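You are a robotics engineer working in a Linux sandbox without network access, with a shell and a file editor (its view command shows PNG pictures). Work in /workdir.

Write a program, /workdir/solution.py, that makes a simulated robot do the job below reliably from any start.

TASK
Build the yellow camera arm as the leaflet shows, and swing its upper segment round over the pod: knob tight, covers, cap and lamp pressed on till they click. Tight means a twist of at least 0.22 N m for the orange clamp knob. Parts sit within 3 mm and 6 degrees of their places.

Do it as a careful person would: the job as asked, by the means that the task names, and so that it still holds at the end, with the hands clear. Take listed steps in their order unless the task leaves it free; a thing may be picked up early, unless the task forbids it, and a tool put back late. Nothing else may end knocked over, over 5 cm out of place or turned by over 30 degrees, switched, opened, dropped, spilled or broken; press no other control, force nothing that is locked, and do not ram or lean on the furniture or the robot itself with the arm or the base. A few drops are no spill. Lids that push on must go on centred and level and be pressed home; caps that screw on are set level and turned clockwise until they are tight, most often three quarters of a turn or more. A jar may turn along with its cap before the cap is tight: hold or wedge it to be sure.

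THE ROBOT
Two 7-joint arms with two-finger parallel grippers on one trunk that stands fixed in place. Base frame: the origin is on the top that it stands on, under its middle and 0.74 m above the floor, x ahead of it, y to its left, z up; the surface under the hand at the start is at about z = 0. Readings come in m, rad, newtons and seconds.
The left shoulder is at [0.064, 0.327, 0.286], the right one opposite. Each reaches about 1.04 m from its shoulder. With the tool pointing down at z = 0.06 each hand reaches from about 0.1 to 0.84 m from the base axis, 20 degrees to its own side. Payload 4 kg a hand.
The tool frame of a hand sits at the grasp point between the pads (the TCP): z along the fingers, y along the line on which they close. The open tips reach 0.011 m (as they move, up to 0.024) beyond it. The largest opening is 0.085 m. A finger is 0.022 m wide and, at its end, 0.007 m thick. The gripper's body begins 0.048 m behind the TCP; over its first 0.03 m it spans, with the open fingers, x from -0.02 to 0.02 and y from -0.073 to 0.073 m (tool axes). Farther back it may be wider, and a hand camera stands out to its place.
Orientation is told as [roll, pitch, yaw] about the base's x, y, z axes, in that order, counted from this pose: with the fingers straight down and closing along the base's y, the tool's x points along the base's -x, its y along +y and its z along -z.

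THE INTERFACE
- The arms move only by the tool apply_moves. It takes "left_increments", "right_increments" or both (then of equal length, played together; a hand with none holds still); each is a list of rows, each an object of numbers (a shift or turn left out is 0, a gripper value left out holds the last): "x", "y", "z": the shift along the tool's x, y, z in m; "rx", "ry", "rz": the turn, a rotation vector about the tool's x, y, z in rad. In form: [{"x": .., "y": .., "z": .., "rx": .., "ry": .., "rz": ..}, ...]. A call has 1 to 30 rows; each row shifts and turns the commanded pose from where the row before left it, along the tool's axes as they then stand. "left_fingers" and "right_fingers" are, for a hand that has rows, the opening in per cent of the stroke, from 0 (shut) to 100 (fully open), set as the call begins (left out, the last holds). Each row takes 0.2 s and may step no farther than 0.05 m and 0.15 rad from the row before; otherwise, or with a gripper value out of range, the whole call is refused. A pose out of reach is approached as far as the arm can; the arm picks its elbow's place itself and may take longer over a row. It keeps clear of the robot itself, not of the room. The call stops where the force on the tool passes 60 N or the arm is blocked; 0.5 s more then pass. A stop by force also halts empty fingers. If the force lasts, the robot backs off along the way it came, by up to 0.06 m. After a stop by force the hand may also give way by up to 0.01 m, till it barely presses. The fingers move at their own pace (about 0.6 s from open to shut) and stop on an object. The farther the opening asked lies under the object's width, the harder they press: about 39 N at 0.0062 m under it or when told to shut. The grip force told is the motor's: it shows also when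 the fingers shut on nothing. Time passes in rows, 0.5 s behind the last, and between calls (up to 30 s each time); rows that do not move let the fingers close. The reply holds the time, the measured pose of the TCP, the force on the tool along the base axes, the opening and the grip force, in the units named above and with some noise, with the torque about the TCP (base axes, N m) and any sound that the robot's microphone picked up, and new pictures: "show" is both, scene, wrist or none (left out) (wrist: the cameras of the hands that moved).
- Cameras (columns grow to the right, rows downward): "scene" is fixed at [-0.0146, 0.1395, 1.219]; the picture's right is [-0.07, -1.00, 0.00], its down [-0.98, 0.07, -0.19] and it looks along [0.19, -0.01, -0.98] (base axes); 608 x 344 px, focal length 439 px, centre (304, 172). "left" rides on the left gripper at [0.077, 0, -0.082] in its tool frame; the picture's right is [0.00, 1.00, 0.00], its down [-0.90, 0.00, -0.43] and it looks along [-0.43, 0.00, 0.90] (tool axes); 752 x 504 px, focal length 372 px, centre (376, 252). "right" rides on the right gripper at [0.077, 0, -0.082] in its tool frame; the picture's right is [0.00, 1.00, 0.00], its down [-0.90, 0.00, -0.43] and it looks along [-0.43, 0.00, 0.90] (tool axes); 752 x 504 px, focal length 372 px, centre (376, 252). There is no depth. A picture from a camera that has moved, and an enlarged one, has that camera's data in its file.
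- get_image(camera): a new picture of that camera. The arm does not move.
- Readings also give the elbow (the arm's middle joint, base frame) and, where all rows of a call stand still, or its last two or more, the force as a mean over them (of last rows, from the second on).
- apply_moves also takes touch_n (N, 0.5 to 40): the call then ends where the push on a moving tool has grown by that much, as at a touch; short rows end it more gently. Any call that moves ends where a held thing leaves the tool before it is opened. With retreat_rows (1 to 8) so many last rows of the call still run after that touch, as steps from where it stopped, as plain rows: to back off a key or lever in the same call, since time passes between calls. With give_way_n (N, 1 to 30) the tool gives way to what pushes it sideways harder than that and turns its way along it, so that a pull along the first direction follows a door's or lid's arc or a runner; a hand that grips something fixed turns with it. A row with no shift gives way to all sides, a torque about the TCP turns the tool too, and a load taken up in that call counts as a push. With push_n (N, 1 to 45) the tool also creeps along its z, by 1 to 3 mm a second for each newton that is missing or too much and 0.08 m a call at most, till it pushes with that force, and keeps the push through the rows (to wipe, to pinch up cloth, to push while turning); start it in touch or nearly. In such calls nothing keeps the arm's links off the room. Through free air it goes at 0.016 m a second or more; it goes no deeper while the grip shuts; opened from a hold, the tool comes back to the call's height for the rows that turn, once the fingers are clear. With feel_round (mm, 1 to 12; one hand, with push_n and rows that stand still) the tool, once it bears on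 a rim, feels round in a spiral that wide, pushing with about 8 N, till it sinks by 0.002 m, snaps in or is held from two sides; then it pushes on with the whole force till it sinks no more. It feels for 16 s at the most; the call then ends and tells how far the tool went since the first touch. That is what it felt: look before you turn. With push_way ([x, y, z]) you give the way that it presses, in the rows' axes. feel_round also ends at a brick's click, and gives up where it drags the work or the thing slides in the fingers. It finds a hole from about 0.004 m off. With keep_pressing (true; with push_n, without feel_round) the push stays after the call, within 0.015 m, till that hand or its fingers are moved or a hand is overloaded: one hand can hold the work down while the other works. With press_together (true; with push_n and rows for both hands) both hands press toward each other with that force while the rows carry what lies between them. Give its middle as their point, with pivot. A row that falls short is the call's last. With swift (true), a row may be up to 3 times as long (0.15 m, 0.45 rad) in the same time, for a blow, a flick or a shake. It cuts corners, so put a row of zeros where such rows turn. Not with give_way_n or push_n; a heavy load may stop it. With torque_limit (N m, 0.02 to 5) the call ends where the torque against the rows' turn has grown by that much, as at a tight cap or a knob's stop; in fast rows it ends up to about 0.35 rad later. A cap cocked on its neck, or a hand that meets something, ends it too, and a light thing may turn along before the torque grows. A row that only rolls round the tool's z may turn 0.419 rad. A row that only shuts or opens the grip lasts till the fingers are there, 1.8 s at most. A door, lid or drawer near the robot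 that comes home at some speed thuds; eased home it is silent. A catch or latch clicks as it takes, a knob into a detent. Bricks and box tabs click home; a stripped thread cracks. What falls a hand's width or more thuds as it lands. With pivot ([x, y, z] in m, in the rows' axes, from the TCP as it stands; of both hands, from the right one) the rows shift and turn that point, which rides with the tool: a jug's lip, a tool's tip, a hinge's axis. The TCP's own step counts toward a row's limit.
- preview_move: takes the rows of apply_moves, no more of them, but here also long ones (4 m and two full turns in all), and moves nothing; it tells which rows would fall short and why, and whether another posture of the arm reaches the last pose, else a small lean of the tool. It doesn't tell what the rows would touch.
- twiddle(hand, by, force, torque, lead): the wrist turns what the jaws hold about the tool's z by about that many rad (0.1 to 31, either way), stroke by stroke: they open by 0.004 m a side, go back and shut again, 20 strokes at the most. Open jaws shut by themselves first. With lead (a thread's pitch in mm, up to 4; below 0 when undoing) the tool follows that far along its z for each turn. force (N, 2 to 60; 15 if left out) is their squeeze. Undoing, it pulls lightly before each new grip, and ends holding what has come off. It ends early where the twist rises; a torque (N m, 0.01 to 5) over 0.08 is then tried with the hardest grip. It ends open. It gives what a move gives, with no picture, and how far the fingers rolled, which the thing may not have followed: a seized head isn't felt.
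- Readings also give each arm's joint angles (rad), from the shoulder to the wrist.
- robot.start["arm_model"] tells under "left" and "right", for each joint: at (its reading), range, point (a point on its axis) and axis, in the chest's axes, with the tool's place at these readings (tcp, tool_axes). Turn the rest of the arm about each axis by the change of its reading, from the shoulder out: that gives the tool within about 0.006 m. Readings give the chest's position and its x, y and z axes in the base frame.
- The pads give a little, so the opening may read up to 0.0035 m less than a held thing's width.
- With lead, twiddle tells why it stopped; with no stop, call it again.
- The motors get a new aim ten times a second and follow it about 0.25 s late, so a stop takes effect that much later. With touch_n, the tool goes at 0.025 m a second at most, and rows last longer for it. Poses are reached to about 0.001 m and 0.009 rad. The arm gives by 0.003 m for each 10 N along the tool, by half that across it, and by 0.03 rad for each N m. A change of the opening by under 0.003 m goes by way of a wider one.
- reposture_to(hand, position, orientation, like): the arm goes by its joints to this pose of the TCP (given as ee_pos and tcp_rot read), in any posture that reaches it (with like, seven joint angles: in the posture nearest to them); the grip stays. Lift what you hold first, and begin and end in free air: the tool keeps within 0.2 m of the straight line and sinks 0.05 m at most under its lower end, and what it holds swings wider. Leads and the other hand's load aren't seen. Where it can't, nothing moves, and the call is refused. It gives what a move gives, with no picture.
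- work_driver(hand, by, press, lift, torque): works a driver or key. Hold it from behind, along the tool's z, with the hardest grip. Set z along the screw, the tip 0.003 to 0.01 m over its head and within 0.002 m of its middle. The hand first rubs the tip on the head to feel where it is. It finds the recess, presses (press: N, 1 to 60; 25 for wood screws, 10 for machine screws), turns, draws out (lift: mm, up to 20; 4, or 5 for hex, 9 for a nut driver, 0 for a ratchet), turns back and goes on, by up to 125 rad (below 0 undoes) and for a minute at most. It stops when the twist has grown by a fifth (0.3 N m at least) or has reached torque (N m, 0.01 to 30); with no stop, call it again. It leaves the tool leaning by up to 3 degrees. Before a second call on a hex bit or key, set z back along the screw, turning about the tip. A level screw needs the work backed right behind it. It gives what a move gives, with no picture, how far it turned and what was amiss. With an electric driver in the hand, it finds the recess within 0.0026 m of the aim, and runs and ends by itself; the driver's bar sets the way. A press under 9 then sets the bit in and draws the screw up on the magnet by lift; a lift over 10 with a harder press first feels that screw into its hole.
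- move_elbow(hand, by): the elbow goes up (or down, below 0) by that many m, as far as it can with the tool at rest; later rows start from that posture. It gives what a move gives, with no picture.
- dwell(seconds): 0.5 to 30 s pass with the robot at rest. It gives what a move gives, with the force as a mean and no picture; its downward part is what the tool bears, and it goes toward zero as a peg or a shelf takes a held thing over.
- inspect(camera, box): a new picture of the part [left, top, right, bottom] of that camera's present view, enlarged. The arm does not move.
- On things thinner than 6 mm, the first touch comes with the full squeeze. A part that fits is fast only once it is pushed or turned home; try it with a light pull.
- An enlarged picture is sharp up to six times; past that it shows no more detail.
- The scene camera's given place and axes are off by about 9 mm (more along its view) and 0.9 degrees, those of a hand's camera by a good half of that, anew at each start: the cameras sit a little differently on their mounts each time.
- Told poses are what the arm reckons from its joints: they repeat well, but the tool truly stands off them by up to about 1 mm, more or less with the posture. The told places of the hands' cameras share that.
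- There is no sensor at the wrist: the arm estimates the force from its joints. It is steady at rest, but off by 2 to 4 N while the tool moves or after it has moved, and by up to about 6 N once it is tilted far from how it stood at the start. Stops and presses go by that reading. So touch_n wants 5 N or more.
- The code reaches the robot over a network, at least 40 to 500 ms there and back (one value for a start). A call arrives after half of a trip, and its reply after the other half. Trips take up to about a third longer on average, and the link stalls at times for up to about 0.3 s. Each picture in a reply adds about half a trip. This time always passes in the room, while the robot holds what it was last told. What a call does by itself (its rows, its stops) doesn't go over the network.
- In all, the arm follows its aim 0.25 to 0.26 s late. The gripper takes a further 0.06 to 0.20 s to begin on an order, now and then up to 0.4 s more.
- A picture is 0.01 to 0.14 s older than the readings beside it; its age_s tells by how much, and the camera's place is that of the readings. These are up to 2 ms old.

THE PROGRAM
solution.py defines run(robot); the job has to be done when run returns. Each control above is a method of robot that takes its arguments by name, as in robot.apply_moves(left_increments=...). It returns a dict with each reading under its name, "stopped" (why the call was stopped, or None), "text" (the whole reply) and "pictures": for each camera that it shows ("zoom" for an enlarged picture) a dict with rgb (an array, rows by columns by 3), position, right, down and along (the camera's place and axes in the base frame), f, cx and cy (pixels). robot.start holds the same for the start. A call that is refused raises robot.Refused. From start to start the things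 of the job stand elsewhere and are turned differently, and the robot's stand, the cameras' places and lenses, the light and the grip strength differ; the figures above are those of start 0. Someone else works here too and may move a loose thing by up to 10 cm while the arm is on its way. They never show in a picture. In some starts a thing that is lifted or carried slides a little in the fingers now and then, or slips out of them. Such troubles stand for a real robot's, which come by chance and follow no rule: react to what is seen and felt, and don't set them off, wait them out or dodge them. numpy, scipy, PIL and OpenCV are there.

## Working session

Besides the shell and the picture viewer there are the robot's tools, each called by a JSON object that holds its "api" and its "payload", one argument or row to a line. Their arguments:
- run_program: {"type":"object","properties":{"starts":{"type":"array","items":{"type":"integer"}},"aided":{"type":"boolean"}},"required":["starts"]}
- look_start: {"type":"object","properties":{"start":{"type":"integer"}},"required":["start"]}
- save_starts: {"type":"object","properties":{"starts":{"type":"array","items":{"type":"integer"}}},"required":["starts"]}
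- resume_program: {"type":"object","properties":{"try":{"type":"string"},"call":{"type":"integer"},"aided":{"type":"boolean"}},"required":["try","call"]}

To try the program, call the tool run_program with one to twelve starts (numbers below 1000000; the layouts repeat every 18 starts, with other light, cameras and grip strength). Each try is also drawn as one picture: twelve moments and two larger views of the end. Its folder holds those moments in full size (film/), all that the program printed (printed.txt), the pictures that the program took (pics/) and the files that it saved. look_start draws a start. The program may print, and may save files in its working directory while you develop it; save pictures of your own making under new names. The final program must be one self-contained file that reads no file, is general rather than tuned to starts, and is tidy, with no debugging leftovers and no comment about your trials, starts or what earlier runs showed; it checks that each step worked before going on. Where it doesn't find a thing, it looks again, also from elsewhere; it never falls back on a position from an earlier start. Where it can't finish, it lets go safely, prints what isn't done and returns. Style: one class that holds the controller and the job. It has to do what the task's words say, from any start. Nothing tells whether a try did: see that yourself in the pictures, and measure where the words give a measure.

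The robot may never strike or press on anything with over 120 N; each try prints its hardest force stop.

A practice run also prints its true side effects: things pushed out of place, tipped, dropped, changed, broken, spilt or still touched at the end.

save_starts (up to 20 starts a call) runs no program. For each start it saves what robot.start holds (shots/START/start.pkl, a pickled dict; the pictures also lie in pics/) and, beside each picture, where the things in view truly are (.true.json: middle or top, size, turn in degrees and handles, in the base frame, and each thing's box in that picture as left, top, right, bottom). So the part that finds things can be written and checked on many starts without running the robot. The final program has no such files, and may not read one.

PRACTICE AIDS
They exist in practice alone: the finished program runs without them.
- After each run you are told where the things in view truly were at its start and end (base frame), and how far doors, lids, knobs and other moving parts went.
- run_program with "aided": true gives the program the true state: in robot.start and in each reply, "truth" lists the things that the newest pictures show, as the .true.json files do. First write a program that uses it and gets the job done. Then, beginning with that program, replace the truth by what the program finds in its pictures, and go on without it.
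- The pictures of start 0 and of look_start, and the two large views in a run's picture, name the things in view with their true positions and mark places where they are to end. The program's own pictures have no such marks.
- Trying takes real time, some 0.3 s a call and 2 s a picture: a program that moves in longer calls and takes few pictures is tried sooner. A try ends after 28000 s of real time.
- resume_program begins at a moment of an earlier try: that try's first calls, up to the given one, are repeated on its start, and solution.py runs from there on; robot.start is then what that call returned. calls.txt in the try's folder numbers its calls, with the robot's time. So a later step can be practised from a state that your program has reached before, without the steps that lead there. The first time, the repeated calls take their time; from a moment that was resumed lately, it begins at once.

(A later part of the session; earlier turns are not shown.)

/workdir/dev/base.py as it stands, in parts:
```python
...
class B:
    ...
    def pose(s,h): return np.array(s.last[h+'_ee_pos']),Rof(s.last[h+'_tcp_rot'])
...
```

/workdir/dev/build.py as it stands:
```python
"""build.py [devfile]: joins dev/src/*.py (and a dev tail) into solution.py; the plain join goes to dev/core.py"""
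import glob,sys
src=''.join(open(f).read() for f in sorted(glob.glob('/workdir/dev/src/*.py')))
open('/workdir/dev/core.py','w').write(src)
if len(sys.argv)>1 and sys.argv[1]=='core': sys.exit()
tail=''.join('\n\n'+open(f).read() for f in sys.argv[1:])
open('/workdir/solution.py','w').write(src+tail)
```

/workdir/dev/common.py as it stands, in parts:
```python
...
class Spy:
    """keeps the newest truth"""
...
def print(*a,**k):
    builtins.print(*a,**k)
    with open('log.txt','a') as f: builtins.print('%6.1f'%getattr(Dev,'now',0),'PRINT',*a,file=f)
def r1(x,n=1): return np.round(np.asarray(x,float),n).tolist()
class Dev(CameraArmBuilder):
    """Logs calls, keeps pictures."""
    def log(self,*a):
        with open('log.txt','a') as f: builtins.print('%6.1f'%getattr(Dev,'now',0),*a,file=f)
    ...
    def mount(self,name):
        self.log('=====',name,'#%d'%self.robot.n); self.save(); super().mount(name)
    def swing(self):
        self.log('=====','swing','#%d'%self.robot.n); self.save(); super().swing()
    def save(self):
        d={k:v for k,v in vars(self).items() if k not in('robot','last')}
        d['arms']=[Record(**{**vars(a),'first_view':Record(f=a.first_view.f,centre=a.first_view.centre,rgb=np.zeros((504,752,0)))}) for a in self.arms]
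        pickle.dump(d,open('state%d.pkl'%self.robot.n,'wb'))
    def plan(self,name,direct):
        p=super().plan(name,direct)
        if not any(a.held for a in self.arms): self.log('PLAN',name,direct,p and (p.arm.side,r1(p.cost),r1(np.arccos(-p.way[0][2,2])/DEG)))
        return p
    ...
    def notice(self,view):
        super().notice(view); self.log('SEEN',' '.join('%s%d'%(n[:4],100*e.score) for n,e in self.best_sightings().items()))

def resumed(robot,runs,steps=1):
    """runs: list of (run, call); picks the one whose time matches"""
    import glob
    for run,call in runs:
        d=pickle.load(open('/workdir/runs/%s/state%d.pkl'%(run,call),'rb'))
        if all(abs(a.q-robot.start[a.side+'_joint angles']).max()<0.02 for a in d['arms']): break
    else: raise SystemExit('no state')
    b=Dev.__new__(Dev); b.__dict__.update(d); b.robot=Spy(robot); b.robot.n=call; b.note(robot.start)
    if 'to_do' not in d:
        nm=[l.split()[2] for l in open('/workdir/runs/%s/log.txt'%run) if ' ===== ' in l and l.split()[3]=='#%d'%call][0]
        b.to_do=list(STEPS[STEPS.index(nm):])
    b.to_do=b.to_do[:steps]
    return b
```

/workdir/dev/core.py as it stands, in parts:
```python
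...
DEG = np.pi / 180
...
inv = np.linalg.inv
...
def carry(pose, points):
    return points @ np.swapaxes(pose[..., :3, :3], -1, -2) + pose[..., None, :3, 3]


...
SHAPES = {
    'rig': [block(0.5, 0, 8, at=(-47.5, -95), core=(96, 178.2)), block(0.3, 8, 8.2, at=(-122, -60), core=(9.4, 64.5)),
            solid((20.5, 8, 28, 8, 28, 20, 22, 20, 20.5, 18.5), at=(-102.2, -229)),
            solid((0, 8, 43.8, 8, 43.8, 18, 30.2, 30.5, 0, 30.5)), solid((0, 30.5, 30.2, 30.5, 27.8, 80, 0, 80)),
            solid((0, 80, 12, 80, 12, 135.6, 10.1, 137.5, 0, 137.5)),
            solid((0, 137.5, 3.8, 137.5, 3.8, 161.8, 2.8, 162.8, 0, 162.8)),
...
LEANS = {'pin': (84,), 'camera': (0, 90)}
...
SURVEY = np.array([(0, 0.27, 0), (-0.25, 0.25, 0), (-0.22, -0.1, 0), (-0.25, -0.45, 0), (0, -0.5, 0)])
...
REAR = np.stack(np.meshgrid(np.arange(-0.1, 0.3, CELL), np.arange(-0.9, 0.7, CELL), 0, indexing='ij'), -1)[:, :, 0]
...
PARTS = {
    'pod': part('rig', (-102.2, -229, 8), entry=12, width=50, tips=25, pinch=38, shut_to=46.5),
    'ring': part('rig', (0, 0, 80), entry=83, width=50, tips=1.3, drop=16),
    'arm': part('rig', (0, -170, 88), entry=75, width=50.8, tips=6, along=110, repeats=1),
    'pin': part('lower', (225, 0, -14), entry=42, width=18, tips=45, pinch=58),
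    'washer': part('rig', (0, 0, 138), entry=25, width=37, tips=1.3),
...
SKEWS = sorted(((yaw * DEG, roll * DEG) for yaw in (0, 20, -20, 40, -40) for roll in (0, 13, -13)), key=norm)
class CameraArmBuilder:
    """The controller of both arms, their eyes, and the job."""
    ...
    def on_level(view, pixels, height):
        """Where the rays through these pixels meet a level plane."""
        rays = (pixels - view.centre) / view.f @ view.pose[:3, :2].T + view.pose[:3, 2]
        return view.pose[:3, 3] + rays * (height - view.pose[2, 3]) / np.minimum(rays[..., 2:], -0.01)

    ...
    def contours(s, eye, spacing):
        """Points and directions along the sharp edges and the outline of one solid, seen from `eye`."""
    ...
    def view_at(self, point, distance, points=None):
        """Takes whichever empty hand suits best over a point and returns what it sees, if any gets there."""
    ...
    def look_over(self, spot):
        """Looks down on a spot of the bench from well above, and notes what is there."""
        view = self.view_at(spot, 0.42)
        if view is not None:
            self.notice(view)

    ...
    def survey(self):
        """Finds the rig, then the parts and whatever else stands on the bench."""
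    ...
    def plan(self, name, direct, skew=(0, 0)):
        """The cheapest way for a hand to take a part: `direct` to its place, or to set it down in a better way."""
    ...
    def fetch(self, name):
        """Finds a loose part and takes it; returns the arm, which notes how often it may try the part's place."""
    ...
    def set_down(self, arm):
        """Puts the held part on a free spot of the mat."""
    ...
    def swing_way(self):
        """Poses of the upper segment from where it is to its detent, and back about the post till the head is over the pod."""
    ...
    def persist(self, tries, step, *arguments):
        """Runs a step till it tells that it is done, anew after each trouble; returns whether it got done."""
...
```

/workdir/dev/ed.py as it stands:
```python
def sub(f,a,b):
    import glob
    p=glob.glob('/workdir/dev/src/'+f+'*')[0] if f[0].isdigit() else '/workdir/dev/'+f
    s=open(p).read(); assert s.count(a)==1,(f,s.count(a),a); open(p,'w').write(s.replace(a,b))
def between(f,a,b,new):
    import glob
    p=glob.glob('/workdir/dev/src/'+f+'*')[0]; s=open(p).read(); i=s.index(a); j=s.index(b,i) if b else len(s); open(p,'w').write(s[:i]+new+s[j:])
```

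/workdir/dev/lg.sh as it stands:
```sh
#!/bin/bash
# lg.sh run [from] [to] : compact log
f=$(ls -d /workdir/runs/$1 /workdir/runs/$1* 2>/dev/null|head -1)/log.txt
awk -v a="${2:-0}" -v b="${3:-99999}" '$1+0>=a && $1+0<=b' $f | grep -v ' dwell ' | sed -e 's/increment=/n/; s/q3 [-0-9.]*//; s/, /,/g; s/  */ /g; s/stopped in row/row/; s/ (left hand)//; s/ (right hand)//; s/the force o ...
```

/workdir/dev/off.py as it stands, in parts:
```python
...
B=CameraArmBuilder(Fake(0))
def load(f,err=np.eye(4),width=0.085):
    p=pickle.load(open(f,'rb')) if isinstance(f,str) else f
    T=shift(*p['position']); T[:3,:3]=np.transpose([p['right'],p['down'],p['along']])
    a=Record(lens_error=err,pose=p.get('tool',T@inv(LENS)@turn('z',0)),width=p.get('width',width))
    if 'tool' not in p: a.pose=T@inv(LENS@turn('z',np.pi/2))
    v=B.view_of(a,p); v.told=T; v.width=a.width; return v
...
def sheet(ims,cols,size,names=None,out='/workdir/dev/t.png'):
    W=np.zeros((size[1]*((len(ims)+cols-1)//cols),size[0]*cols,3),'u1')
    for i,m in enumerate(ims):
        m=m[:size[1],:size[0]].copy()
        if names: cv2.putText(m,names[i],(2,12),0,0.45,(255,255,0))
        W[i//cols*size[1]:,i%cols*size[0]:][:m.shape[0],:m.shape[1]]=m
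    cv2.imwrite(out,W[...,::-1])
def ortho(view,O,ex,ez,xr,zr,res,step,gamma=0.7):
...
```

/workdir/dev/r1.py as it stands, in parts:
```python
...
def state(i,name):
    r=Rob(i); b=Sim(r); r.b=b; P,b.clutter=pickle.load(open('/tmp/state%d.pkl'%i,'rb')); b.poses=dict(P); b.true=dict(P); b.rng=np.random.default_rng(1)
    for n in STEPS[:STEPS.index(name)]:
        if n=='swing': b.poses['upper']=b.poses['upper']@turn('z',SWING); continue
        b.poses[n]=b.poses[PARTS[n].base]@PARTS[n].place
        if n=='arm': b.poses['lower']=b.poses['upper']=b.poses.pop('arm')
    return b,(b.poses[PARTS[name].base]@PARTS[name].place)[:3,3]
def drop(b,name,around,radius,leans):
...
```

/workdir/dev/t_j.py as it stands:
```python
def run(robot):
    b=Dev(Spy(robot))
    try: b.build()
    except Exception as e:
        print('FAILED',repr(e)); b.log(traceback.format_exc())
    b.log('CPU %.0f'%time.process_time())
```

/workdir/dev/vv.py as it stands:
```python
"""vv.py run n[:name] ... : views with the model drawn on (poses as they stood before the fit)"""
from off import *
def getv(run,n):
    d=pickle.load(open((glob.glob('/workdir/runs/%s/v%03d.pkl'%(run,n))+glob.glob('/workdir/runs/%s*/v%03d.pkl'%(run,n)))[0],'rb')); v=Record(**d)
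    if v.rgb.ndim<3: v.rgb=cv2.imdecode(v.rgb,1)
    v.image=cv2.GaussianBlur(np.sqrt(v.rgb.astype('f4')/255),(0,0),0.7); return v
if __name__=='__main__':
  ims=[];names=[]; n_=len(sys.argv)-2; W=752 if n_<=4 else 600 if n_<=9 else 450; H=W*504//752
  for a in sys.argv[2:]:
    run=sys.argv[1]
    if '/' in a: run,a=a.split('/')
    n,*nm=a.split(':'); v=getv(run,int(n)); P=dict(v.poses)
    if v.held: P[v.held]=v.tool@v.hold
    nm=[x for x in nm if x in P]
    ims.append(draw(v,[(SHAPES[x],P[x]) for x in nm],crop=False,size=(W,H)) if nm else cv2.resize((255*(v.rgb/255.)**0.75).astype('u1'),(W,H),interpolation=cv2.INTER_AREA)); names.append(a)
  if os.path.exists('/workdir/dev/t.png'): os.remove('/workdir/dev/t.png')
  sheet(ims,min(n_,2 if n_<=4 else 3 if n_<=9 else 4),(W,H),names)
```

```bash
cd /workdir/dev; cat > r2.py <<'E'
from r1 import *
def top(b,pts,size=420):
    im=np.full((size,int(size*1.4),3),230,'u1'); sc=size/0.32; R=inv(b.poses['rig'])
    def P(p):
        p=carry(R,p); return np.stack([im.shape[1]*0.38-p[...,1]*sc,size*0.3-p[...,0]*sc],-1).astype(np.int32)
    for u,v in P(carry(b.poses['rig'],REAR[b.clutter<=0])): cv2.circle(im,(int(u),int(v)),1,(150,150,150),-1)
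    for n,p,c in [(n,p,(0,0,160)) for n,p in b.poses.items()]+pts:
        for s in SHAPES[n][:1 if c!=(0,0,160) and n in('short','long') else None]:
            if not s.hollow: cv2.polylines(im,[cv2.convexHull(P(carry(p,b.contours(s,np.array([0,0,9.]),0.004)[:,:3])))],True,c,1)
    return im
def reach(b,name): return next(filter(None,(b.plan(name,False,s) for s in (SKEWS if len(PARTS[name].turns)<3 or name in LEANS else SKEWS[:3]))),None)
if __name__=='__main__':
  ims=[]
  for name in sys.argv[1:]:
    b,c=state(2,name); pts=[]
    for k in range(50):
        p=b.poses[name]=drop(b,name,c,0.11,LEANS.get(name,(0,)))
        pts.append((name,p,(0,170,0) if reach(b,name) else (255,0,0)))
    del b.poses[name]; ims.append(top(b,pts))
  if os.path.exists('t.png'): os.remove('t.png')
  sheet(ims,2,(588,420),sys.argv[1:])
E
python3 r2.py pin washer cap long
```

```text
(no output)
```

View /workdir/dev/t.png

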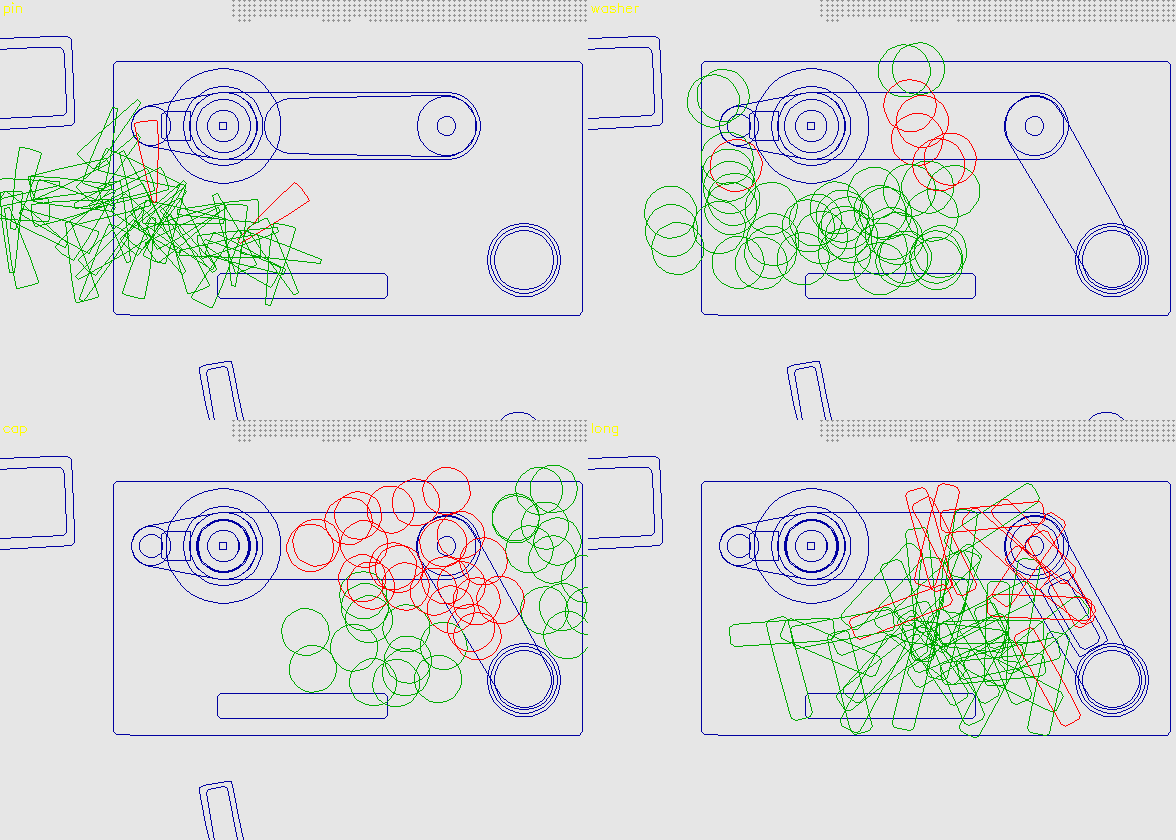

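```bash
cd /workdir/dev; python3 - <<'E'
from ed import *
sub('common.py',"""        self.log('=====',name,'#%d'%self.robot.n); self.save(); super().mount(name)""","""        self.log('=====',name,'#%d'%self.robot.n); self.save(); return super().mount(name)""")
sub('common.py',"""self.save(); super().swing()""","""self.save(); ok=super().swing(); self.log('SWING',ok,r1(np.array(self.swing_way()[1:])/DEG,2)); return ok""")
sub('common.py',"k not in('robot','last')","k not in('robot','last','troubles')")
sub('common.py',"""    def plan(self,name,direct):
        p=super().plan(name,direct)
        if not any(a.held for a in self.arms): self.log('PLAN',name,direct,p and (p.arm.side,r1(p.cost),r1(np.arccos(-p.way[0][2,2])/DEG)))""","""    def plan(self,name,direct,skew=(0,0)):
        p=super().plan(name,direct,skew)
        if (p or direct) and not any(a.held for a in self.arms): self.log('PLAN',name,direct,r1(np.array(skew)/DEG),'lean %.0f'%(np.arccos(np.clip(self.poses[name][2,2],-1,1))/DEG),p and (p.arm.side,r1(p.cost),r1(np.arccos(-p.way[0][2,2])/DEG)))""")
sub('common.py',"b.robot=Spy(robot); b.robot.n=call;","b.robot=Spy(robot); b.robot.n=call; b.troubles=(RuntimeError,ValueError,robot.Refused);")
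sub('common.py',"""'%s%d'%(n[:4],100*e.score)""","""'%s%d%s'%(n[:4],100*e.score,'@%.0f'%(np.arccos(max(-1,e.pose[2,2]))/DEG) if e.pose[2,2]<0.9 else '')""")
sub('common.py',"""    with open('log.txt','a') as f: builtins.print('%6.1f'%getattr(Dev,'now',0),'PRINT',*a,file=f)""","""    with open('log.txt','a') as f:
        builtins.print('%6.1f'%getattr(Dev,'now',0),'PRINT',*a,file=f)
        import sys
        if sys.exc_info()[0] is ValueError: f.write(traceback.format_exc())""")
open('t_j.py','w').write('''def run(robot):
    b=Dev(Spy(robot))
    try: b.run()
    except Exception as e:
        print('FAILED',repr(e)); b.log(traceback.format_exc())
    b.log('CPU %.0f'%time.process_time())
''')
open('t_t.py','w').write('''class Tum(Dev):
    target=None
    def leans_in_reach(self,name,hold):
        if self.target is None: return CameraArmBuilder.leans_in_reach(name,hold)
        l=np.array([1,-1])*self.target*DEG; t=(np.arctan2(hold[0,2],-hold[2,2])+l+np.pi)%(2*np.pi)-np.pi
        return l[(t<62*DEG)&(t>-53*DEG)]
    def plan(self,name,direct,skew=(0,0)):
        if self.target is not None and (direct or any(a.held for a in self.arms)): return None
        return super().plan(name,direct,skew)
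    def close(self,name):
        c=self.last_seen[name]*(1,1,0)
        v=self.view_at(c,0.22); self.notice(v); t=self.robot.truth.get(name)
        self.log('CLOSE',name,self.nv,t and t['tilt']); return t and t['tilt']
    def tumble(self,name,target):
        self.target=target
        self.set_down(self.fetch(name)); self.target=None
        return True
def run(robot):
    b=Tum(Spy(robot)); b.survey(); out=[]
    two=b.poses['rig'][0,3]<0.37
    for name,targets in dict(cap=(107,),short=(107,),long=(107,),knob=(90,180),sleeve=(90,180),lamp=(90,180),pod=(90,180)).items():
        if two and name=='cap': targets=(90,)
        for t in targets[:1 if two else 2]:
            b.persist(3,b.tumble,name,t); out.append((name,t,b.close(name)))
    for spot in carry(b.poses['rig'],SURVEY): b.look_over(spot)
    b.log('=====','end','#%d'%b.robot.n); b.save()
    print(two,out)
''')
E
python3 build.py common.py t_t.py; python3 - <<'E'
import pickle
for i in (1,2,3,5,6,9,10,11,13,14,15,16): print(i,pickle.load(open('/tmp/state%d.pkl'%i,'rb'))[0]['rig'][:2,3].round(2),end='; ')
E
```

```text
1 [0.45 0.27]; 2 [0.4  0.12]; 3 [0.45 0.07]; 5 [0.2  0.32]; 6 [ 0.45 -0.03]; 9 [0.34 0.01]; 10 [0.45 0.27]; 11 [0.45 0.12]; 13 [ 0.34 -0.06]; 14 [ 0.35 -0.13]; 15 [0.45 0.27]; 16 [ 0.35 -0.13]; 
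```

{"api": "run_program", "payload": {
  "starts": [1,14],
  "aided": true
}}

```text
start 1: the program crashed; ended at 299 s after 127 calls; force stops 0; side effects: ca cover long is still touched; picture: runs/019_start1/film.png
truly, at the start (base frame, m): bronze thrust ring middle [0.168, 0.237, 0.004], turned 122.0 degrees; yellow jointed arm middle [0.171, -0.126, 0.025], turned 67.0 degrees; red locating pin middle [0.585, 0.338, 0.007], turned -4.0 degrees; test pod middle [0.461, -0.202, 0.022], turned 131.0 degrees; thick washer middle [0.33, 0.484, 0.004], turned -96.0 degrees; nylon sleeve middle [0.475, -0.058, 0.015], turned -101.0 degrees; round camera middle [0.226, 0.467, 0.044], turned 69.0 degrees; orange clamp knob middle [0.319, 0.568, 0.014], turned 146.0 degrees; long cable cover middle [0.523, 0.646, 0.007], turned -105.0 degrees; short cable cover middle [0.305, -0.13, 0.007], turned -85.0 degrees; grey elbow cap middle [0.404, -0.117, 0.008], turned -117.0 degrees; camera arm upper segment middle [0.195, -0.068, 0.049], turned to 0.0 degrees (shut 0.0, open 120.0); leaflet middle [0.625, 0.042, 0.133], turned -90.0 degrees; parts holder middle [0.455, 0.48, 0.013], turned -90.0 degrees; pen pot middle [0.675, 0.4, 0.049], turned -90.0 degrees
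truly, at the end (base frame, m): yellow jointed arm middle [0.173, -0.075, 0.025], turned 70.0 degrees; red locating pin middle [0.585, 0.338, 0.007], turned -4.0 degrees; test pod middle [0.461, -0.202, 0.022], turned 131.0 degrees; thick washer middle [0.33, 0.484, 0.004], turned -96.0 degrees; nylon sleeve middle [0.475, -0.058, 0.015], turned -101.0 degrees; round camera middle [0.226, 0.467, 0.044], turned 69.0 degrees; orange clamp knob middle [0.319, 0.568, 0.014], turned 146.0 degrees; long cable cover middle [-0.066, 0.678, 0.27], turned -87.0 degrees; short cable cover middle [0.27, -0.189, 0.007], turned -166.0 degrees; grey elbow cap middle [0.118, 0.114, 0.008], turned -109.0 degrees; green signal lamp middle [0.175, 0.107, 0.013], turned 63.0 degrees; camera arm upper segment middle [0.194, -0.016, 0.049], turned to 0.0 degrees (shut 0.0, open 120.0)
truly, parts that move: camera arm upper segment turns from 0 (shut) to 120 (open) degrees: 0 at the start, 0 to 0 on the way, 0 at the end
Trouble: the robot refuses the way.
Trouble: the robot refuses the way.
Trouble: the long is not in sight.
Trouble: the long is not in sight.
Traceback (most recent call last):
  File "solution.py", line 1510, in run
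    b.persist(3,b.tumble,name,t); out.append((name,t,b.close(name)))
                                                     ~~~~~~~^^^^^^
  File "solution.py", line 1498, in close
    v=self.view_at(c,0.22); self.notice(v); t=self.robot.truth.get(name)
                            ~~~~~~~~~~~^^^
  File "solution.py", line 1470, in notice
    super().notice(view); self.log('SEEN',' '.join('%s%d%s'%(n[:4],100*e.score,'@%.0f'%(np.arccos(max(-1,e.pose[2,2]))/DEG) if e.pose[2,2]<0.9 else '') for n,e in self.best_sightings().items()))
    ~~~~~~~~~~~~~~^^^^^^
  File "solution.py", line 856, in notice
    for pose in self.candidates(view, name, lean)]
                ~~~~~~~~~~~~~~~^^^^^^^^^^^^^^^^^^
  File "solution.py", line 770, in candidates
    template, colour = self.template(name, lean), self.painted(view, name)
                                                  ~~~~~~~~~~~~^^^^^^^^^^^^
  File "solution.py", line 544, in painted
    tints = cv2.cvtColor(view.image * WHITE_BALANCE, cv2.COLOR_RGB2HSV)
                         ^^^^^^^^^^
AttributeError: 'NoneType' object has no attribute 'image'

start 14: the program crashed; ended at 508 s after 188 calls; force stops 0; side effects: ca knob is still touched; picture: runs/019_start14/film.png
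truly, at the start (base frame, m): bronze thrust ring middle [0.068, 0.168, 0.004], turned -124.0 degrees; yellow jointed arm middle [0.169, -0.538, 0.025], turned -86.0 degrees; red locating pin middle [0.197, -0.091, 0.011], turned -149.0 degrees; test pod middle [0.316, -0.511, 0.022], turned -121.0 degrees; thick washer middle [0.042, -0.231, 0.004], turned 21.0 degrees; nylon sleeve middle [0.26, -0.621, 0.015], turned 99.0 degrees; round camera middle [0.268, 0.055, 0.044], turned 101.0 degrees; orange clamp knob middle [0.107, -0.168, 0.014], turned -12.0 degrees; long cable cover middle [0.003, -0.102, 0.007], turned -83.0 degrees; short cable cover middle [-0.001, -0.478, 0.007], turned 57.0 degrees; grey elbow cap middle [0.385, -0.609, 0.008], turned -73.0 degrees; green signal lamp middle [0.149, -0.239, 0.013], turned 124.0 degrees; pen pot middle [0.575, 0.0, 0.049], turned -90.0 degrees; leaflet middle [0.526, -0.359, 0.133], turned -89.0 degrees; camera arm upper segment middle [0.174, -0.601, 0.049], turned to 0.0 degrees (shut 0.0, open 120.0); insulating tape middle [0.55, 0.13, 0.01], turned -90.0 degrees
truly, at the end (base frame, m): bronze thrust ring middle [0.068, 0.168, 0.004], turned -124.0 degrees; yellow jointed arm middle [0.169, -0.538, 0.025], turned -86.0 degrees; red locating pin middle [0.197, -0.091, 0.011], turned -149.0 degrees; test pod middle [0.316, -0.511, 0.022], turned -121.0 degrees; thick washer middle [0.042, -0.231, 0.004], turned 21.0 degrees; nylon sleeve middle [0.26, -0.621, 0.015], turned 99.0 degrees; round camera middle [0.268, 0.055, 0.044], turned 101.0 degrees; orange clamp knob middle [-0.069, -0.709, 0.248], turned 177.0 degrees; long cable cover middle [-0.028, -0.082, 0.007], turned -89.0 degrees; short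 cable cover middle [0.125, -0.723, 0.007], turned 47.0 degrees; grey elbow cap middle [0.02, -0.694, 0.018], turned 154.0 degrees; green signal lamp middle [0.149, -0.239, 0.013], turned 124.0 degrees; camera arm upper segment middle [0.174, -0.601, 0.049], turned to 0.0 degrees (shut 0.0, open 120.0); parts holder middle [0.355, 0.08, 0.013], turned -90.0 degrees; leaflet middle [0.526, -0.359, 0.133], turned -89.0 degrees
truly, parts that move: camera arm upper segment turns from 0 (shut) to 120 (open) degrees: 0 at the start, 0 to 0 on the way, 0 at the end
Trouble: the fingers missed the long.
Trouble: no hand can get at the long.
Trouble: no hand can get at the long.
Trouble: the robot refuses the way.
Trouble: the knob is not in sight.
Trouble: the knob is not in sight.
Trouble: no hand can get at the sleeve.
Trouble: the sleeve is not in sight.
Trouble: no hand can get at the sleeve.
Traceback (most recent call last):
  File "solution.py", line 1510, in run
    b.persist(3,b.tumble,name,t); out.append((name,t,b.close(name)))
                                                     ~~~~~~~^^^^^^
  File "solution.py", line 1498, in close
    v=self.view_at(c,0.22); self.notice(v); t=self.robot.truth.get(name)
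                            ~~~~~~~~~~~^^^
  File "solution.py", line 1470, in notice
    super().notice(view); self.log('SEEN',' '.join('%s%d%s'%(n[:4],100*e.score,'@%.0f'%(np.arccos(max(-1,e.pose[2,2]))/DEG) if e.pose[2,2]<0.9 else '') for n,e in self.best_sightings().items()))
    ~~~~~~~~~~~~~~^^^^^^
  File "solution.py", line 856, in notice
    for pose in self.candidates(view, name, lean)]
                ~~~~~~~~~~~~~~~^^^^^^^^^^^^^^^^^^
  File "solution.py", line 770, in candidates
    template, colour = self.template(name, lean), self.painted(view, name)
                                                  ~~~~~~~~~~~~^^^^^^^^^^^^
  File "solution.py", line 544, in painted
    tints = cv2.cvtColor(view.image * WHITE_BALANCE, cv2.COLOR_RGB2HSV)
                         ^^^^^^^^^^
AttributeError: 'NoneType' object has no attribute 'image'
```

```bash
cd /workdir; grep -E "REFUSED|PRINT|CLOSE|PLAN|STOP|thud" runs/019_start1/log.txt | cut -c1-330; echo; W=130 dev/lg.sh 019_start1 205 285 | tail -22; echo; grep -E "REFUSED|PRINT|CLOSE|PLAN|STOP|thud" runs/019_start14/log.txt | cut -c1-260
```

```text
  48.4 PLAN cap False [0.0, 0.0] lean 0 ('right', 21.7, 58.0)
  63.3 REFUSED reposture_to it found no way there; nothing moved
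  63.3 PRINT Trouble: the robot refuses the way.
  63.3 PLAN cap False [0.0, 0.0] lean 0 ('right', 21.4, 58.0)
 109.6 CLOSE cap 8 180
 109.6 PLAN short False [0.0, 0.0] lean 0 ('right', 21.8, 58.0)
 131.1 REFUSED reposture_to it found no way there; nothing moved
 140.0  #58 apply r increment=6 touch_n=6.0 p [258.0, -191.7, 24.2] w25.9 g22 F [1.0, 0.9, 4.4]  STOP stopped in row 6 (right hand): the force on the tool changed by as much as was asked; the commanded pose now lies on the row's line, as far along as the tool got
 150.9 CLOSE short 11 180
 150.9 PLAN long False [0.0, 0.0] lean 0 ('left', 21.7, 58.0)
 183.9 REFUSED reposture_to it found no way there; nothing moved
 183.9 PRINT Trouble: the robot refuses the way.
 253.3 PRINT Trouble: the long is not in sight.
 298.6 PRINT Trouble: the long is not in sight.

 236.7 #98 apply r n12 p [346.9,198.5,310.9] w85.3 g0 F [-0.3,0.7,1.0] 
 238.0 VIEW 18 right zoom 1.0
 238.0 SEEN pod95 shor95 came95 wash91 hold91 cap90@180 ring87 slee84 lamp82 pin80@84 knob77 arm72
 244.0 #101 apply r n11 p [499.8,-163.2,318.9] w85.3 g0 F [2.0,-0.9,0.1] 
 245.2 VIEW 19 right zoom 1.0
 245.2 SEEN pod95 shor95 came95 wash91 hold91 cap90@180 ring87 slee84 lamp82 pin80@84 arm77 knob77
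 252.1 #104 apply r n11 p [251.3,-350.6,309.8] w85.3 g0 F [1.9,-0.8,0.7] 
 253.3 VIEW 20 right zoom 1.0
 253.3 SEEN pod95 shor95 came95 wash91 hold91 cap90@180 ring87 slee84 lamp82 pin80@84 arm77 knob77
 253.3 PRINT Trouble: the long is not in sight.
 261.1 #107 repos r p [276.3,107.5,310.3] w85.3 g0 F [1.4,0.5,-0.2] 
 262.3 VIEW 21 right zoom 1.0
 262.3 SEEN pod95 shor95 came95 wash91 hold91 cap90@180 ring87 slee84 lamp82 pin80@84 arm77 knob77
 268.7 #110 apply r n10 p [449.6,-231.5,319.3] w85.3 g0 F [1.5,1.1,0.8] 
 269.9 VIEW 22 right zoom 1.0
 269.9 SEEN pod95 shor95 came95 wash91 hold91 cap90@180 ring87 slee84 lamp82 pin80@84 arm77 knob77
 275.1 #113 apply r n7 p [198.0,-180.8,320.1] w85.3 g0 F [1.9,0.1,0.4] 
 276.4 VIEW 23 right zoom 1.0
 276.4 SEEN shor96 pod95 came95 wash91 hold91 cap90@180 ring87 slee84 lamp82 pin80@84 arm77 knob77
 281.0 #116 apply r n5 p [246.2,10.6,310.1] w85.3 g0 F [2.1,2.7,0.6] 
 282.2 VIEW 24 right zoom 1.0
 282.2 SEEN shor96 pod95 came95 wash91 hold91 cap90@180 ring87 slee84 lamp82 pin80@84 arm77 knob77

  67.7 PLAN cap False [0.0, 0.0] lean 0 ('right', 16.8, 30.0)
 112.1 CLOSE cap 10 80
 112.1 PLAN short False [0.0, 13.0] lean 0 ('right', 21.8, 58.9)
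 164.9 CLOSE short 13 0
 164.9 PLAN long False [40.0, 13.0] lean 0 ('left', 27.5, 58.9)
 198.9 PRINT Trouble: the fingers missed the long.
 208.3 PRINT Trouble: no hand can get at the long.
 216.1 PRINT Trouble: no hand can get at the long.
 259.2 CLOSE long 17 0
 259.2 PLAN knob False [0.0, 0.0] lean 0 ('right', 17.0, 30.0)
 294.1 REFUSED reposture_to it found no way there; nothing moved
 294.1 PRINT Trouble: the robot refuses the way.
 373.4 PRINT Trouble: the knob is not in sight.
 435.3 PRINT Trouble: the knob is not in sight.
 443.8 CLOSE knob 36 30
 443.8 PRINT Trouble: no hand can get at the sleeve.
 495.5 PRINT Trouble: the sleeve is not in sight.
 506.6 PRINT Trouble: no hand can get at the sleeve.
```

```bash
cd /workdir; W=150 dev/lg.sh 019_start1 48 190 | grep -v -E "SEEN|VIEW"; cd dev; python3 vv.py 019_start1 8 11 019_start14/10 019_start14/13 019_start14/12 019_start14/14
```

```text
 48.4 PLAN cap False [0.0,0.0] lean 0 ('right',21.7,58.0)
 51.9 #18 apply r n1 fingers=58.82 p [-66.3,-705.1,267.4] w50.0 g0 F [1.5,1.3,-0.7] 
 55.3 #19 repos l p [600.9,327.3,290.7] w85.3 g0 F [-0.4,-2.3,0.1] 
 58.5 #20 repos l p [336.4,709.0,276.6] w85.3 g0 F [0.3,1.4,-0.3] 
 61.9 #21 repos l p [-67.2,705.6,267.6] w85.3 g0 F [1.3,-1.7,1.5] 
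 63.3 #22 apply r n3 p [-66.5,-705.0,387.7] w50.0 g0 F [1.1,0.1,-1.5] 
 63.3 REFUSED reposture_to it found no way there; nothing moved
 63.3 PRINT Trouble: the robot refuses the way.
 63.3 PLAN cap False [0.0,0.0] lean 0 ('right',21.4,58.0)
 64.5 #23 apply r n1 fingers=58.82 p [-66.4,-704.7,388.3] w50.4 g0 F [0.8,1.0,-0.6] 
 72.2 #24 repos r p [396.2,-556.9,237.3] w50.0 g0 F [0.2,-0.1,1.7] 
 79.7 #25 repos r p [367.6,-53.2,121.8] w50.0 g0 F [0.6,0.5,2.3] 
 80.8 #26 apply r n2 p [366.4,-53.3,61.9] w50.0 g0 F [0.6,2.0,2.9] 
 82.1 fit cap [0.3,1.0,0.0,0.0,0.0,0.0] sup 0.71 n 141 err [0.2,0.8,-0.5] tilt 0
 83.5 #29 apply r n2 p [391.2,-93.5,32.4] w50.0 g0 F [1.0,1.4,2.3] 
 85.0 #30 apply r n4 touch_n=8.0 p [398.8,-106.9,21.6] w50.0 g0 F [2.2,0.6,3.7] 
 86.9 #31 apply r n1 fingers=0.0 p [398.6,-106.5,21.8] w35.6 g22 F [1.9,0.6,3.5] 
 88.4 #32 apply r n4 p [398.2,-106.5,82.8] w35.6 g22 F [1.7,0.5,2.1] 
 89.6 fit cap [0.2,-0.1,0.3,0.0,0.5,0.0] sup 0.67 n 121 err [0.1,0.5,-0.0] tilt 0
 93.2 #35 apply r n11 p [160.3,-78.2,385.5] w35.6 g21 F [2.0,-0.1,0.2] 
 97.4 #36 apply r n17 p [110.4,110.1,85.7] w35.6 g21 F [-0.3,0.2,2.7] 
 98.7 #37 apply r n3 p [109.7,107.3,40.0] w35.6 g20 F [1.4,1.2,2.6] 
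 100.6 #38 apply r n6 touch_n=6.0 p [109.3,108.6,24.0] w35.6 g22 F [1.2,1.1,3.2] 
 102.2 #39 apply r n1 fingers=54.12 p [109.1,108.6,23.6] w46.4 g0 F [0.7,0.8,1.8] 
 104.2 #40 apply r n6 p [109.4,108.4,84.5] w46.4 g0 F [0.2,-1.0,2.1] 
 104.2 LOSE cap
 107.1 #41 apply r n11 p [87.2,75.2,123.1] w46.4 g0 F [1.7,-0.4,-0.6] 
 108.4 #42 apply r n1 fingers=100.0 p [87.3,75.2,122.9] w85.3 g0 F [1.7,-0.6,-0.6] 
 109.6 CLOSE cap 8 180
 109.6 PLAN short False [0.0,0.0] lean 0 ('right',21.8,58.0)
 112.5 #45 apply r n1 fingers=47.06 p [87.2,75.2,122.9] w40.7 g0 F [1.8,-0.5,-0.1] 
 114.5 #46 repos r p [87.6,75.0,243.2] w40.7 g0 F [1.3,-0.7,0.0] 
 123.0 #47 repos r p [302.0,-76.4,67.2] w40.7 g0 F [1.4,0.3,2.1] 
 124.2 fit short [2.8,0.3,0.0,0.0,0.0,2.0] sup 0.82 n 211 err [-0.7,0.5,-0.5] tilt 0
 125.7 #50 apply r n2 p [303.7,-120.6,37.5] w40.7 g0 F [1.0,-1.0,3.8] 
 127.3 #51 apply r n4 touch_n=8.0 p [305.2,-137.4,27.5] w40.7 g0 F [0.4,-0.7,2.7] 
 128.4 #52 apply r n1 fingers=0.0 p [305.3,-137.4,27.6] w25.9 g22 F [0.7,-0.4,3.0] 
 129.9 #53 apply r n4 p [305.4,-136.8,87.9] w25.9 g21 F [0.1,-0.8,1.6] 
 131.1 fit short [0.2,0.0,0.1,-0.0,0.1,0.0] sup 0.99 n 25 err [-0.2,0.9,-0.5] tilt 0
 131.1 REFUSED reposture_to it found no way there; nothing moved
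 136.6 #56 apply r n20 p [257.0,-192.1,83.0] w25.9 g22 F [0.4,1.3,1.8] 
 137.9 #57 apply r n3 p [257.8,-191.8,36.8] w25.9 g22 F [0.6,0.6,4.4] 
 140.0 #58 apply r n6 touch_n=6.0 p [258.0,-191.7,24.2] w25.9 g22 F [1.0,0.9,4.4] STOP row 6: touch
 141.6 #59 apply r n1 fingers=42.35 p [258.0,-191.2,24.1] w36.0 g0 F [0.8,0.9,2.8] 
 143.3 #60 apply r n5 p [257.2,-191.3,82.6] w36.0 g0 F [0.1,0.2,2.1] 
 143.3 LOSE short
 147.9 #61 apply r n19 p [248.9,-140.5,111.2] w36.0 g0 F [0.5,-1.0,0.8] 
 149.6 #62 apply r n1 fingers=100.0 p [248.8,-140.6,111.1] w85.3 g0 F [0.3,-0.7,0.7] 
 150.9 CLOSE short 11 180
 150.9 PLAN long False [0.0,0.0] lean 0 ('left',21.7,58.0)
 154.1 #65 apply l n1 fingers=47.06 p [-66.8,705.7,267.5] w40.3 g0 F [0.6,-1.0,-0.9] 
 155.2 #66 apply r n2 p [247.8,-140.0,172.6] w85.3 g0 F [1.1,-0.3,0.7] 
 159.9 #67 repos r p [347.6,-499.5,209.5] w85.3 g0 F [-0.2,1.3,-0.7] 
 164.3 #68 repos r p [-66.9,-705.3,267.6] w85.3 g0 F [1.6,-0.1,-0.3] 
 166.1 #69 apply l n5 p [-13.5,591.1,386.6] w40.3 g0 F [-0.9,-1.3,-0.9] 
 170.6 #70 repos l p [446.9,768.5,218.1] w40.3 g0 F [0.6,0.8,0.7] 
 175.1 #71 repos l p [513.9,602.5,67.1] w40.3 g0 F [1.9,-1.6,-0.1] 
 176.3 fit long [-1.6,4.4,0.0,0.0,0.0,0.2] sup 0.94 n 226 err [-0.7,1.5,-0.5] tilt 0
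 178.6 #74 apply l n2 p [522.2,646.4,38.6] w40.3 g0 F [2.0,1.7,1.1] 
 180.1 #75 apply l n4 touch_n=8.0 p [526.1,663.8,27.1] w40.3 g0 F [1.9,0.7,-1.7] 
 181.3 #76 apply l n1 fingers=0.0 p [525.9,663.5,26.9] w25.9 g22 F [2.4,0.2,-2.0] 
 182.7 #77 apply l n3 p [526.2,663.1,86.8] w25.9 g22 F [3.0,0.3,0.4] 
 183.9 fit long [-0.5,-0.1,-0.0,0.0,-0.1,-0.0] sup 0.98 n 44 err [-0.5,0.8,-0.2] tilt 1
 183.9 REFUSED reposture_to it found no way there; nothing moved
 183.9 PRINT Trouble: the robot refuses the way.
 186.9 #80 apply l n2 p [526.5,663.9,146.9] w25.9 g22 F [3.2,0.9,-0.9] 
```

View /workdir/dev/t.png

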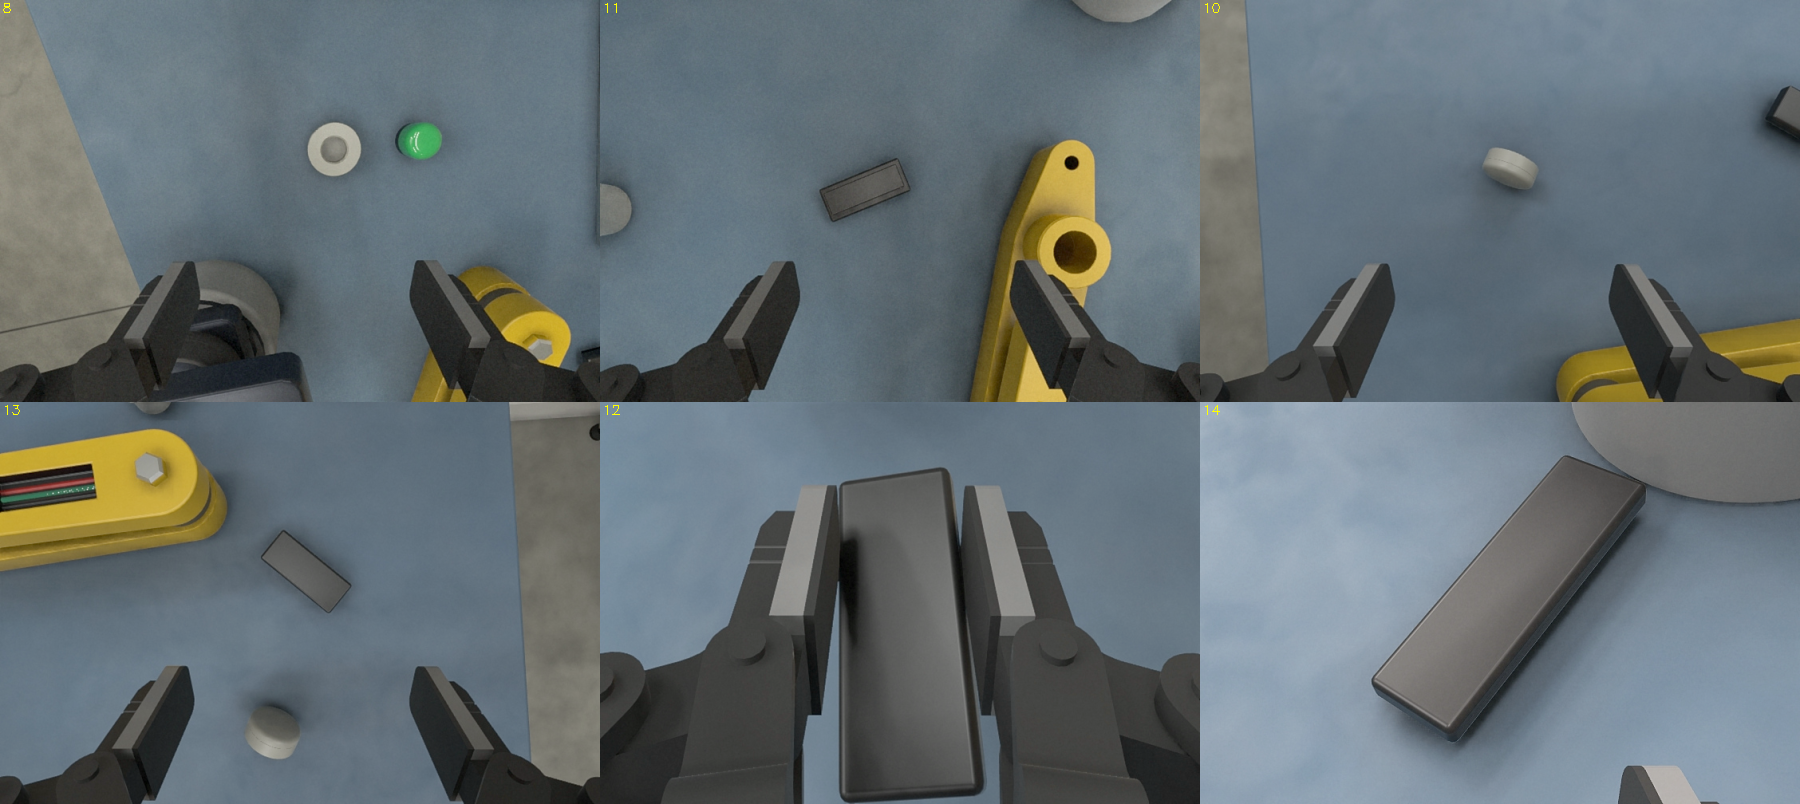

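```bash
cd /workdir/dev; python3 - <<'E'
from vv import *
for n in range(1,13):
    v=getv('019_start1',n); t=v.truth.get('arm'); print(n,v.side,v.tool[:3,3].round(2),t and (t['centre'],t['yaw']), carry(v.poses['arm'],np.array([0.107,0,0]))[0].round(3) if 'arm' in v.poses else None)
v=getv('019_start1',8); P=v.poses
c=B.on_level(v,np.array([[334*752/600,149*752/600]]),0.0144)[0]
im=ortho(v,c,(1,0,0),(0,1,0),(-24,24),(-24,24),0.1,4); cv2.imwrite('t.png',im[...,::-1])
E
W=150 ./lg.sh 019_start14 164 260 | grep -v -E "SEEN|VIEW" | cut -c1-120
```

```text
1 left [0.45 0.54 0.32] ([0.171, -0.126, 0.025], 67.0) None
2 left [0.19 0.59 0.31] ([0.171, -0.126, 0.025], 67.0) None
3 left [0.27 0.23 0.31] ([0.171, -0.126, 0.025], 67.0) None
4 left [ 0.27 -0.14  0.31] ([0.171, -0.126, 0.025], 67.0) None
5 left [ 0.42 -0.16  0.31] ([0.171, -0.126, 0.025], 67.0) [ 0.17 -0.13  0.  ]
6 right [ 0.37 -0.05  0.06] ([0.171, -0.126, 0.025], 67.0) [ 0.17 -0.13  0.  ]
7 right [ 0.4  -0.11  0.08] ([0.171, -0.126, 0.025], 67.0) [ 0.17 -0.13  0.  ]
8 right [0.09 0.08 0.12] ([0.171, -0.126, 0.025], 67.0) [ 0.17 -0.13  0.  ]
9 right [ 0.3  -0.08  0.07] ([0.173, -0.075, 0.025], 70.0) [ 0.17 -0.13  0.  ]
10 right [ 0.31 -0.14  0.09] ([0.173, -0.075, 0.025], 70.0) [ 0.17 -0.13  0.  ]
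11 right [ 0.25 -0.14  0.11] ([0.173, -0.075, 0.025], 70.0) [ 0.17 -0.13  0.  ]
12 left [0.51 0.6  0.07] ([0.173, -0.075, 0.025], 70.0) [ 0.17 -0.13  0.  ]
 164.9 CLOSE short 13 0
 164.9 PLAN long False [40.0,13.0] lean 0 ('left',27.5,58.9)
 169.2 #69 apply l n1 fingers=78.12 p [-66.7,705.5,267.5] w66.4 g0 F [3.0,-2.0,1.8] 
 171.8 #70 apply r n7 p [-66.9,-704.4,267.9] w85.1 g0 F [-0.2,-2.1,0.1] 
 177.2 #71 repos l p [382.4,437.7,332.3] w66.4 g0 F [-0.7,-0.3,0.1] 
 182.5 #72 repos l p [145.4,72.0,385.9] w66.4 g0 F [0.0,-2.2,3.1] 
 186.7 #73 apply l n12 p [58.5,-176.4,67.0] w66.4 g0 F [-2.3,-1.9,2.5] 
 188.2 fit long [1.0,-2.1,0.0,0.0,0.0,0.2] sup 0.54 n 326 err [0.8,0.3,-0.5] tilt 0
 190.7 #76 apply l n2 p [23.7,-148.9,37.7] w66.4 g0 F [-1.3,-3.5,2.6] 
 193.3 #77 apply l n4 touch_n=8.0 p [9.3,-140.4,27.0] w66.4 g0 F [-2.7,-1.8,3.1] 
 195.2 #78 apply l n1 fingers=0.0 p [8.7,-139.7,26.2] w0.0 g18 F [-3.3,-1.9,2.2] 
 197.0 #79 apply l n1 fingers=78.12 p [8.5,-139.8,26.6] w66.0 g0 F [-4.3,-2.0,3.8] 
 198.9 #80 apply l n4 p [60.7,-176.2,65.3] w66.4 g0 F [-2.7,-2.6,2.6] 
 198.9 LOSE long
 198.9 PRINT Trouble: the fingers missed the long.
 202.5 #81 apply l n12 p [160.2,75.9,385.3] w66.4 g0 F [0.6,-3.1,1.9] 
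 205.3 #82 apply l n8 p [78.8,-101.5,310.2] w66.4 g0 F [1.4,-2.9,1.0] 
 206.8 #83 apply l n1 fingers=100.0 p [79.1,-101.3,310.4] w85.1 g0 F [1.4,-2.8,1.2] 
 208.3 LOSE long
 208.3 PRINT Trouble: no hand can get at the long.
 214.6 #86 apply l n3 p [44.6,-107.3,310.1] w85.1 g0 F [0.2,-1.5,0.8] 
 216.1 LOSE long
 216.1 PRINT Trouble: no hand can get at the long.
 224.5 #89 repos l p [440.9,149.0,291.7] w85.1 g0 F [1.0,-2.4,1.5] 
 228.4 #90 repos l p [365.7,600.2,277.0] w85.1 g0 F [0.6,-3.9,3.0] 
 232.3 #91 repos l p [-67.4,705.5,268.0] w85.1 g0 F [1.1,-2.0,3.0] 
 236.8 #92 repos r p [352.8,-549.3,346.0] w85.1 g0 F [-1.9,-3.4,0.8] 
 241.0 #93 repos r p [332.7,-153.2,422.3] w85.1 g0 F [-1.6,-1.7,1.3] 
 245.2 #94 repos r p [9.8,-63.5,492.6] w85.1 g0 F [1.1,0.0,0.5] 
 254.5 #95 repos r p [-157.9,-159.4,422.5] w85.1 g0 F [-0.4,-2.7,-0.1] 
 257.7 #96 repos r p [-93.7,-131.3,93.5] w85.1 g0 F [0.7,-2.4,0.6] 
 259.2 CLOSE long 17 0
 259.2 PLAN knob False [0.0,0.0] lean 0 ('right',17.0,30.0)
```

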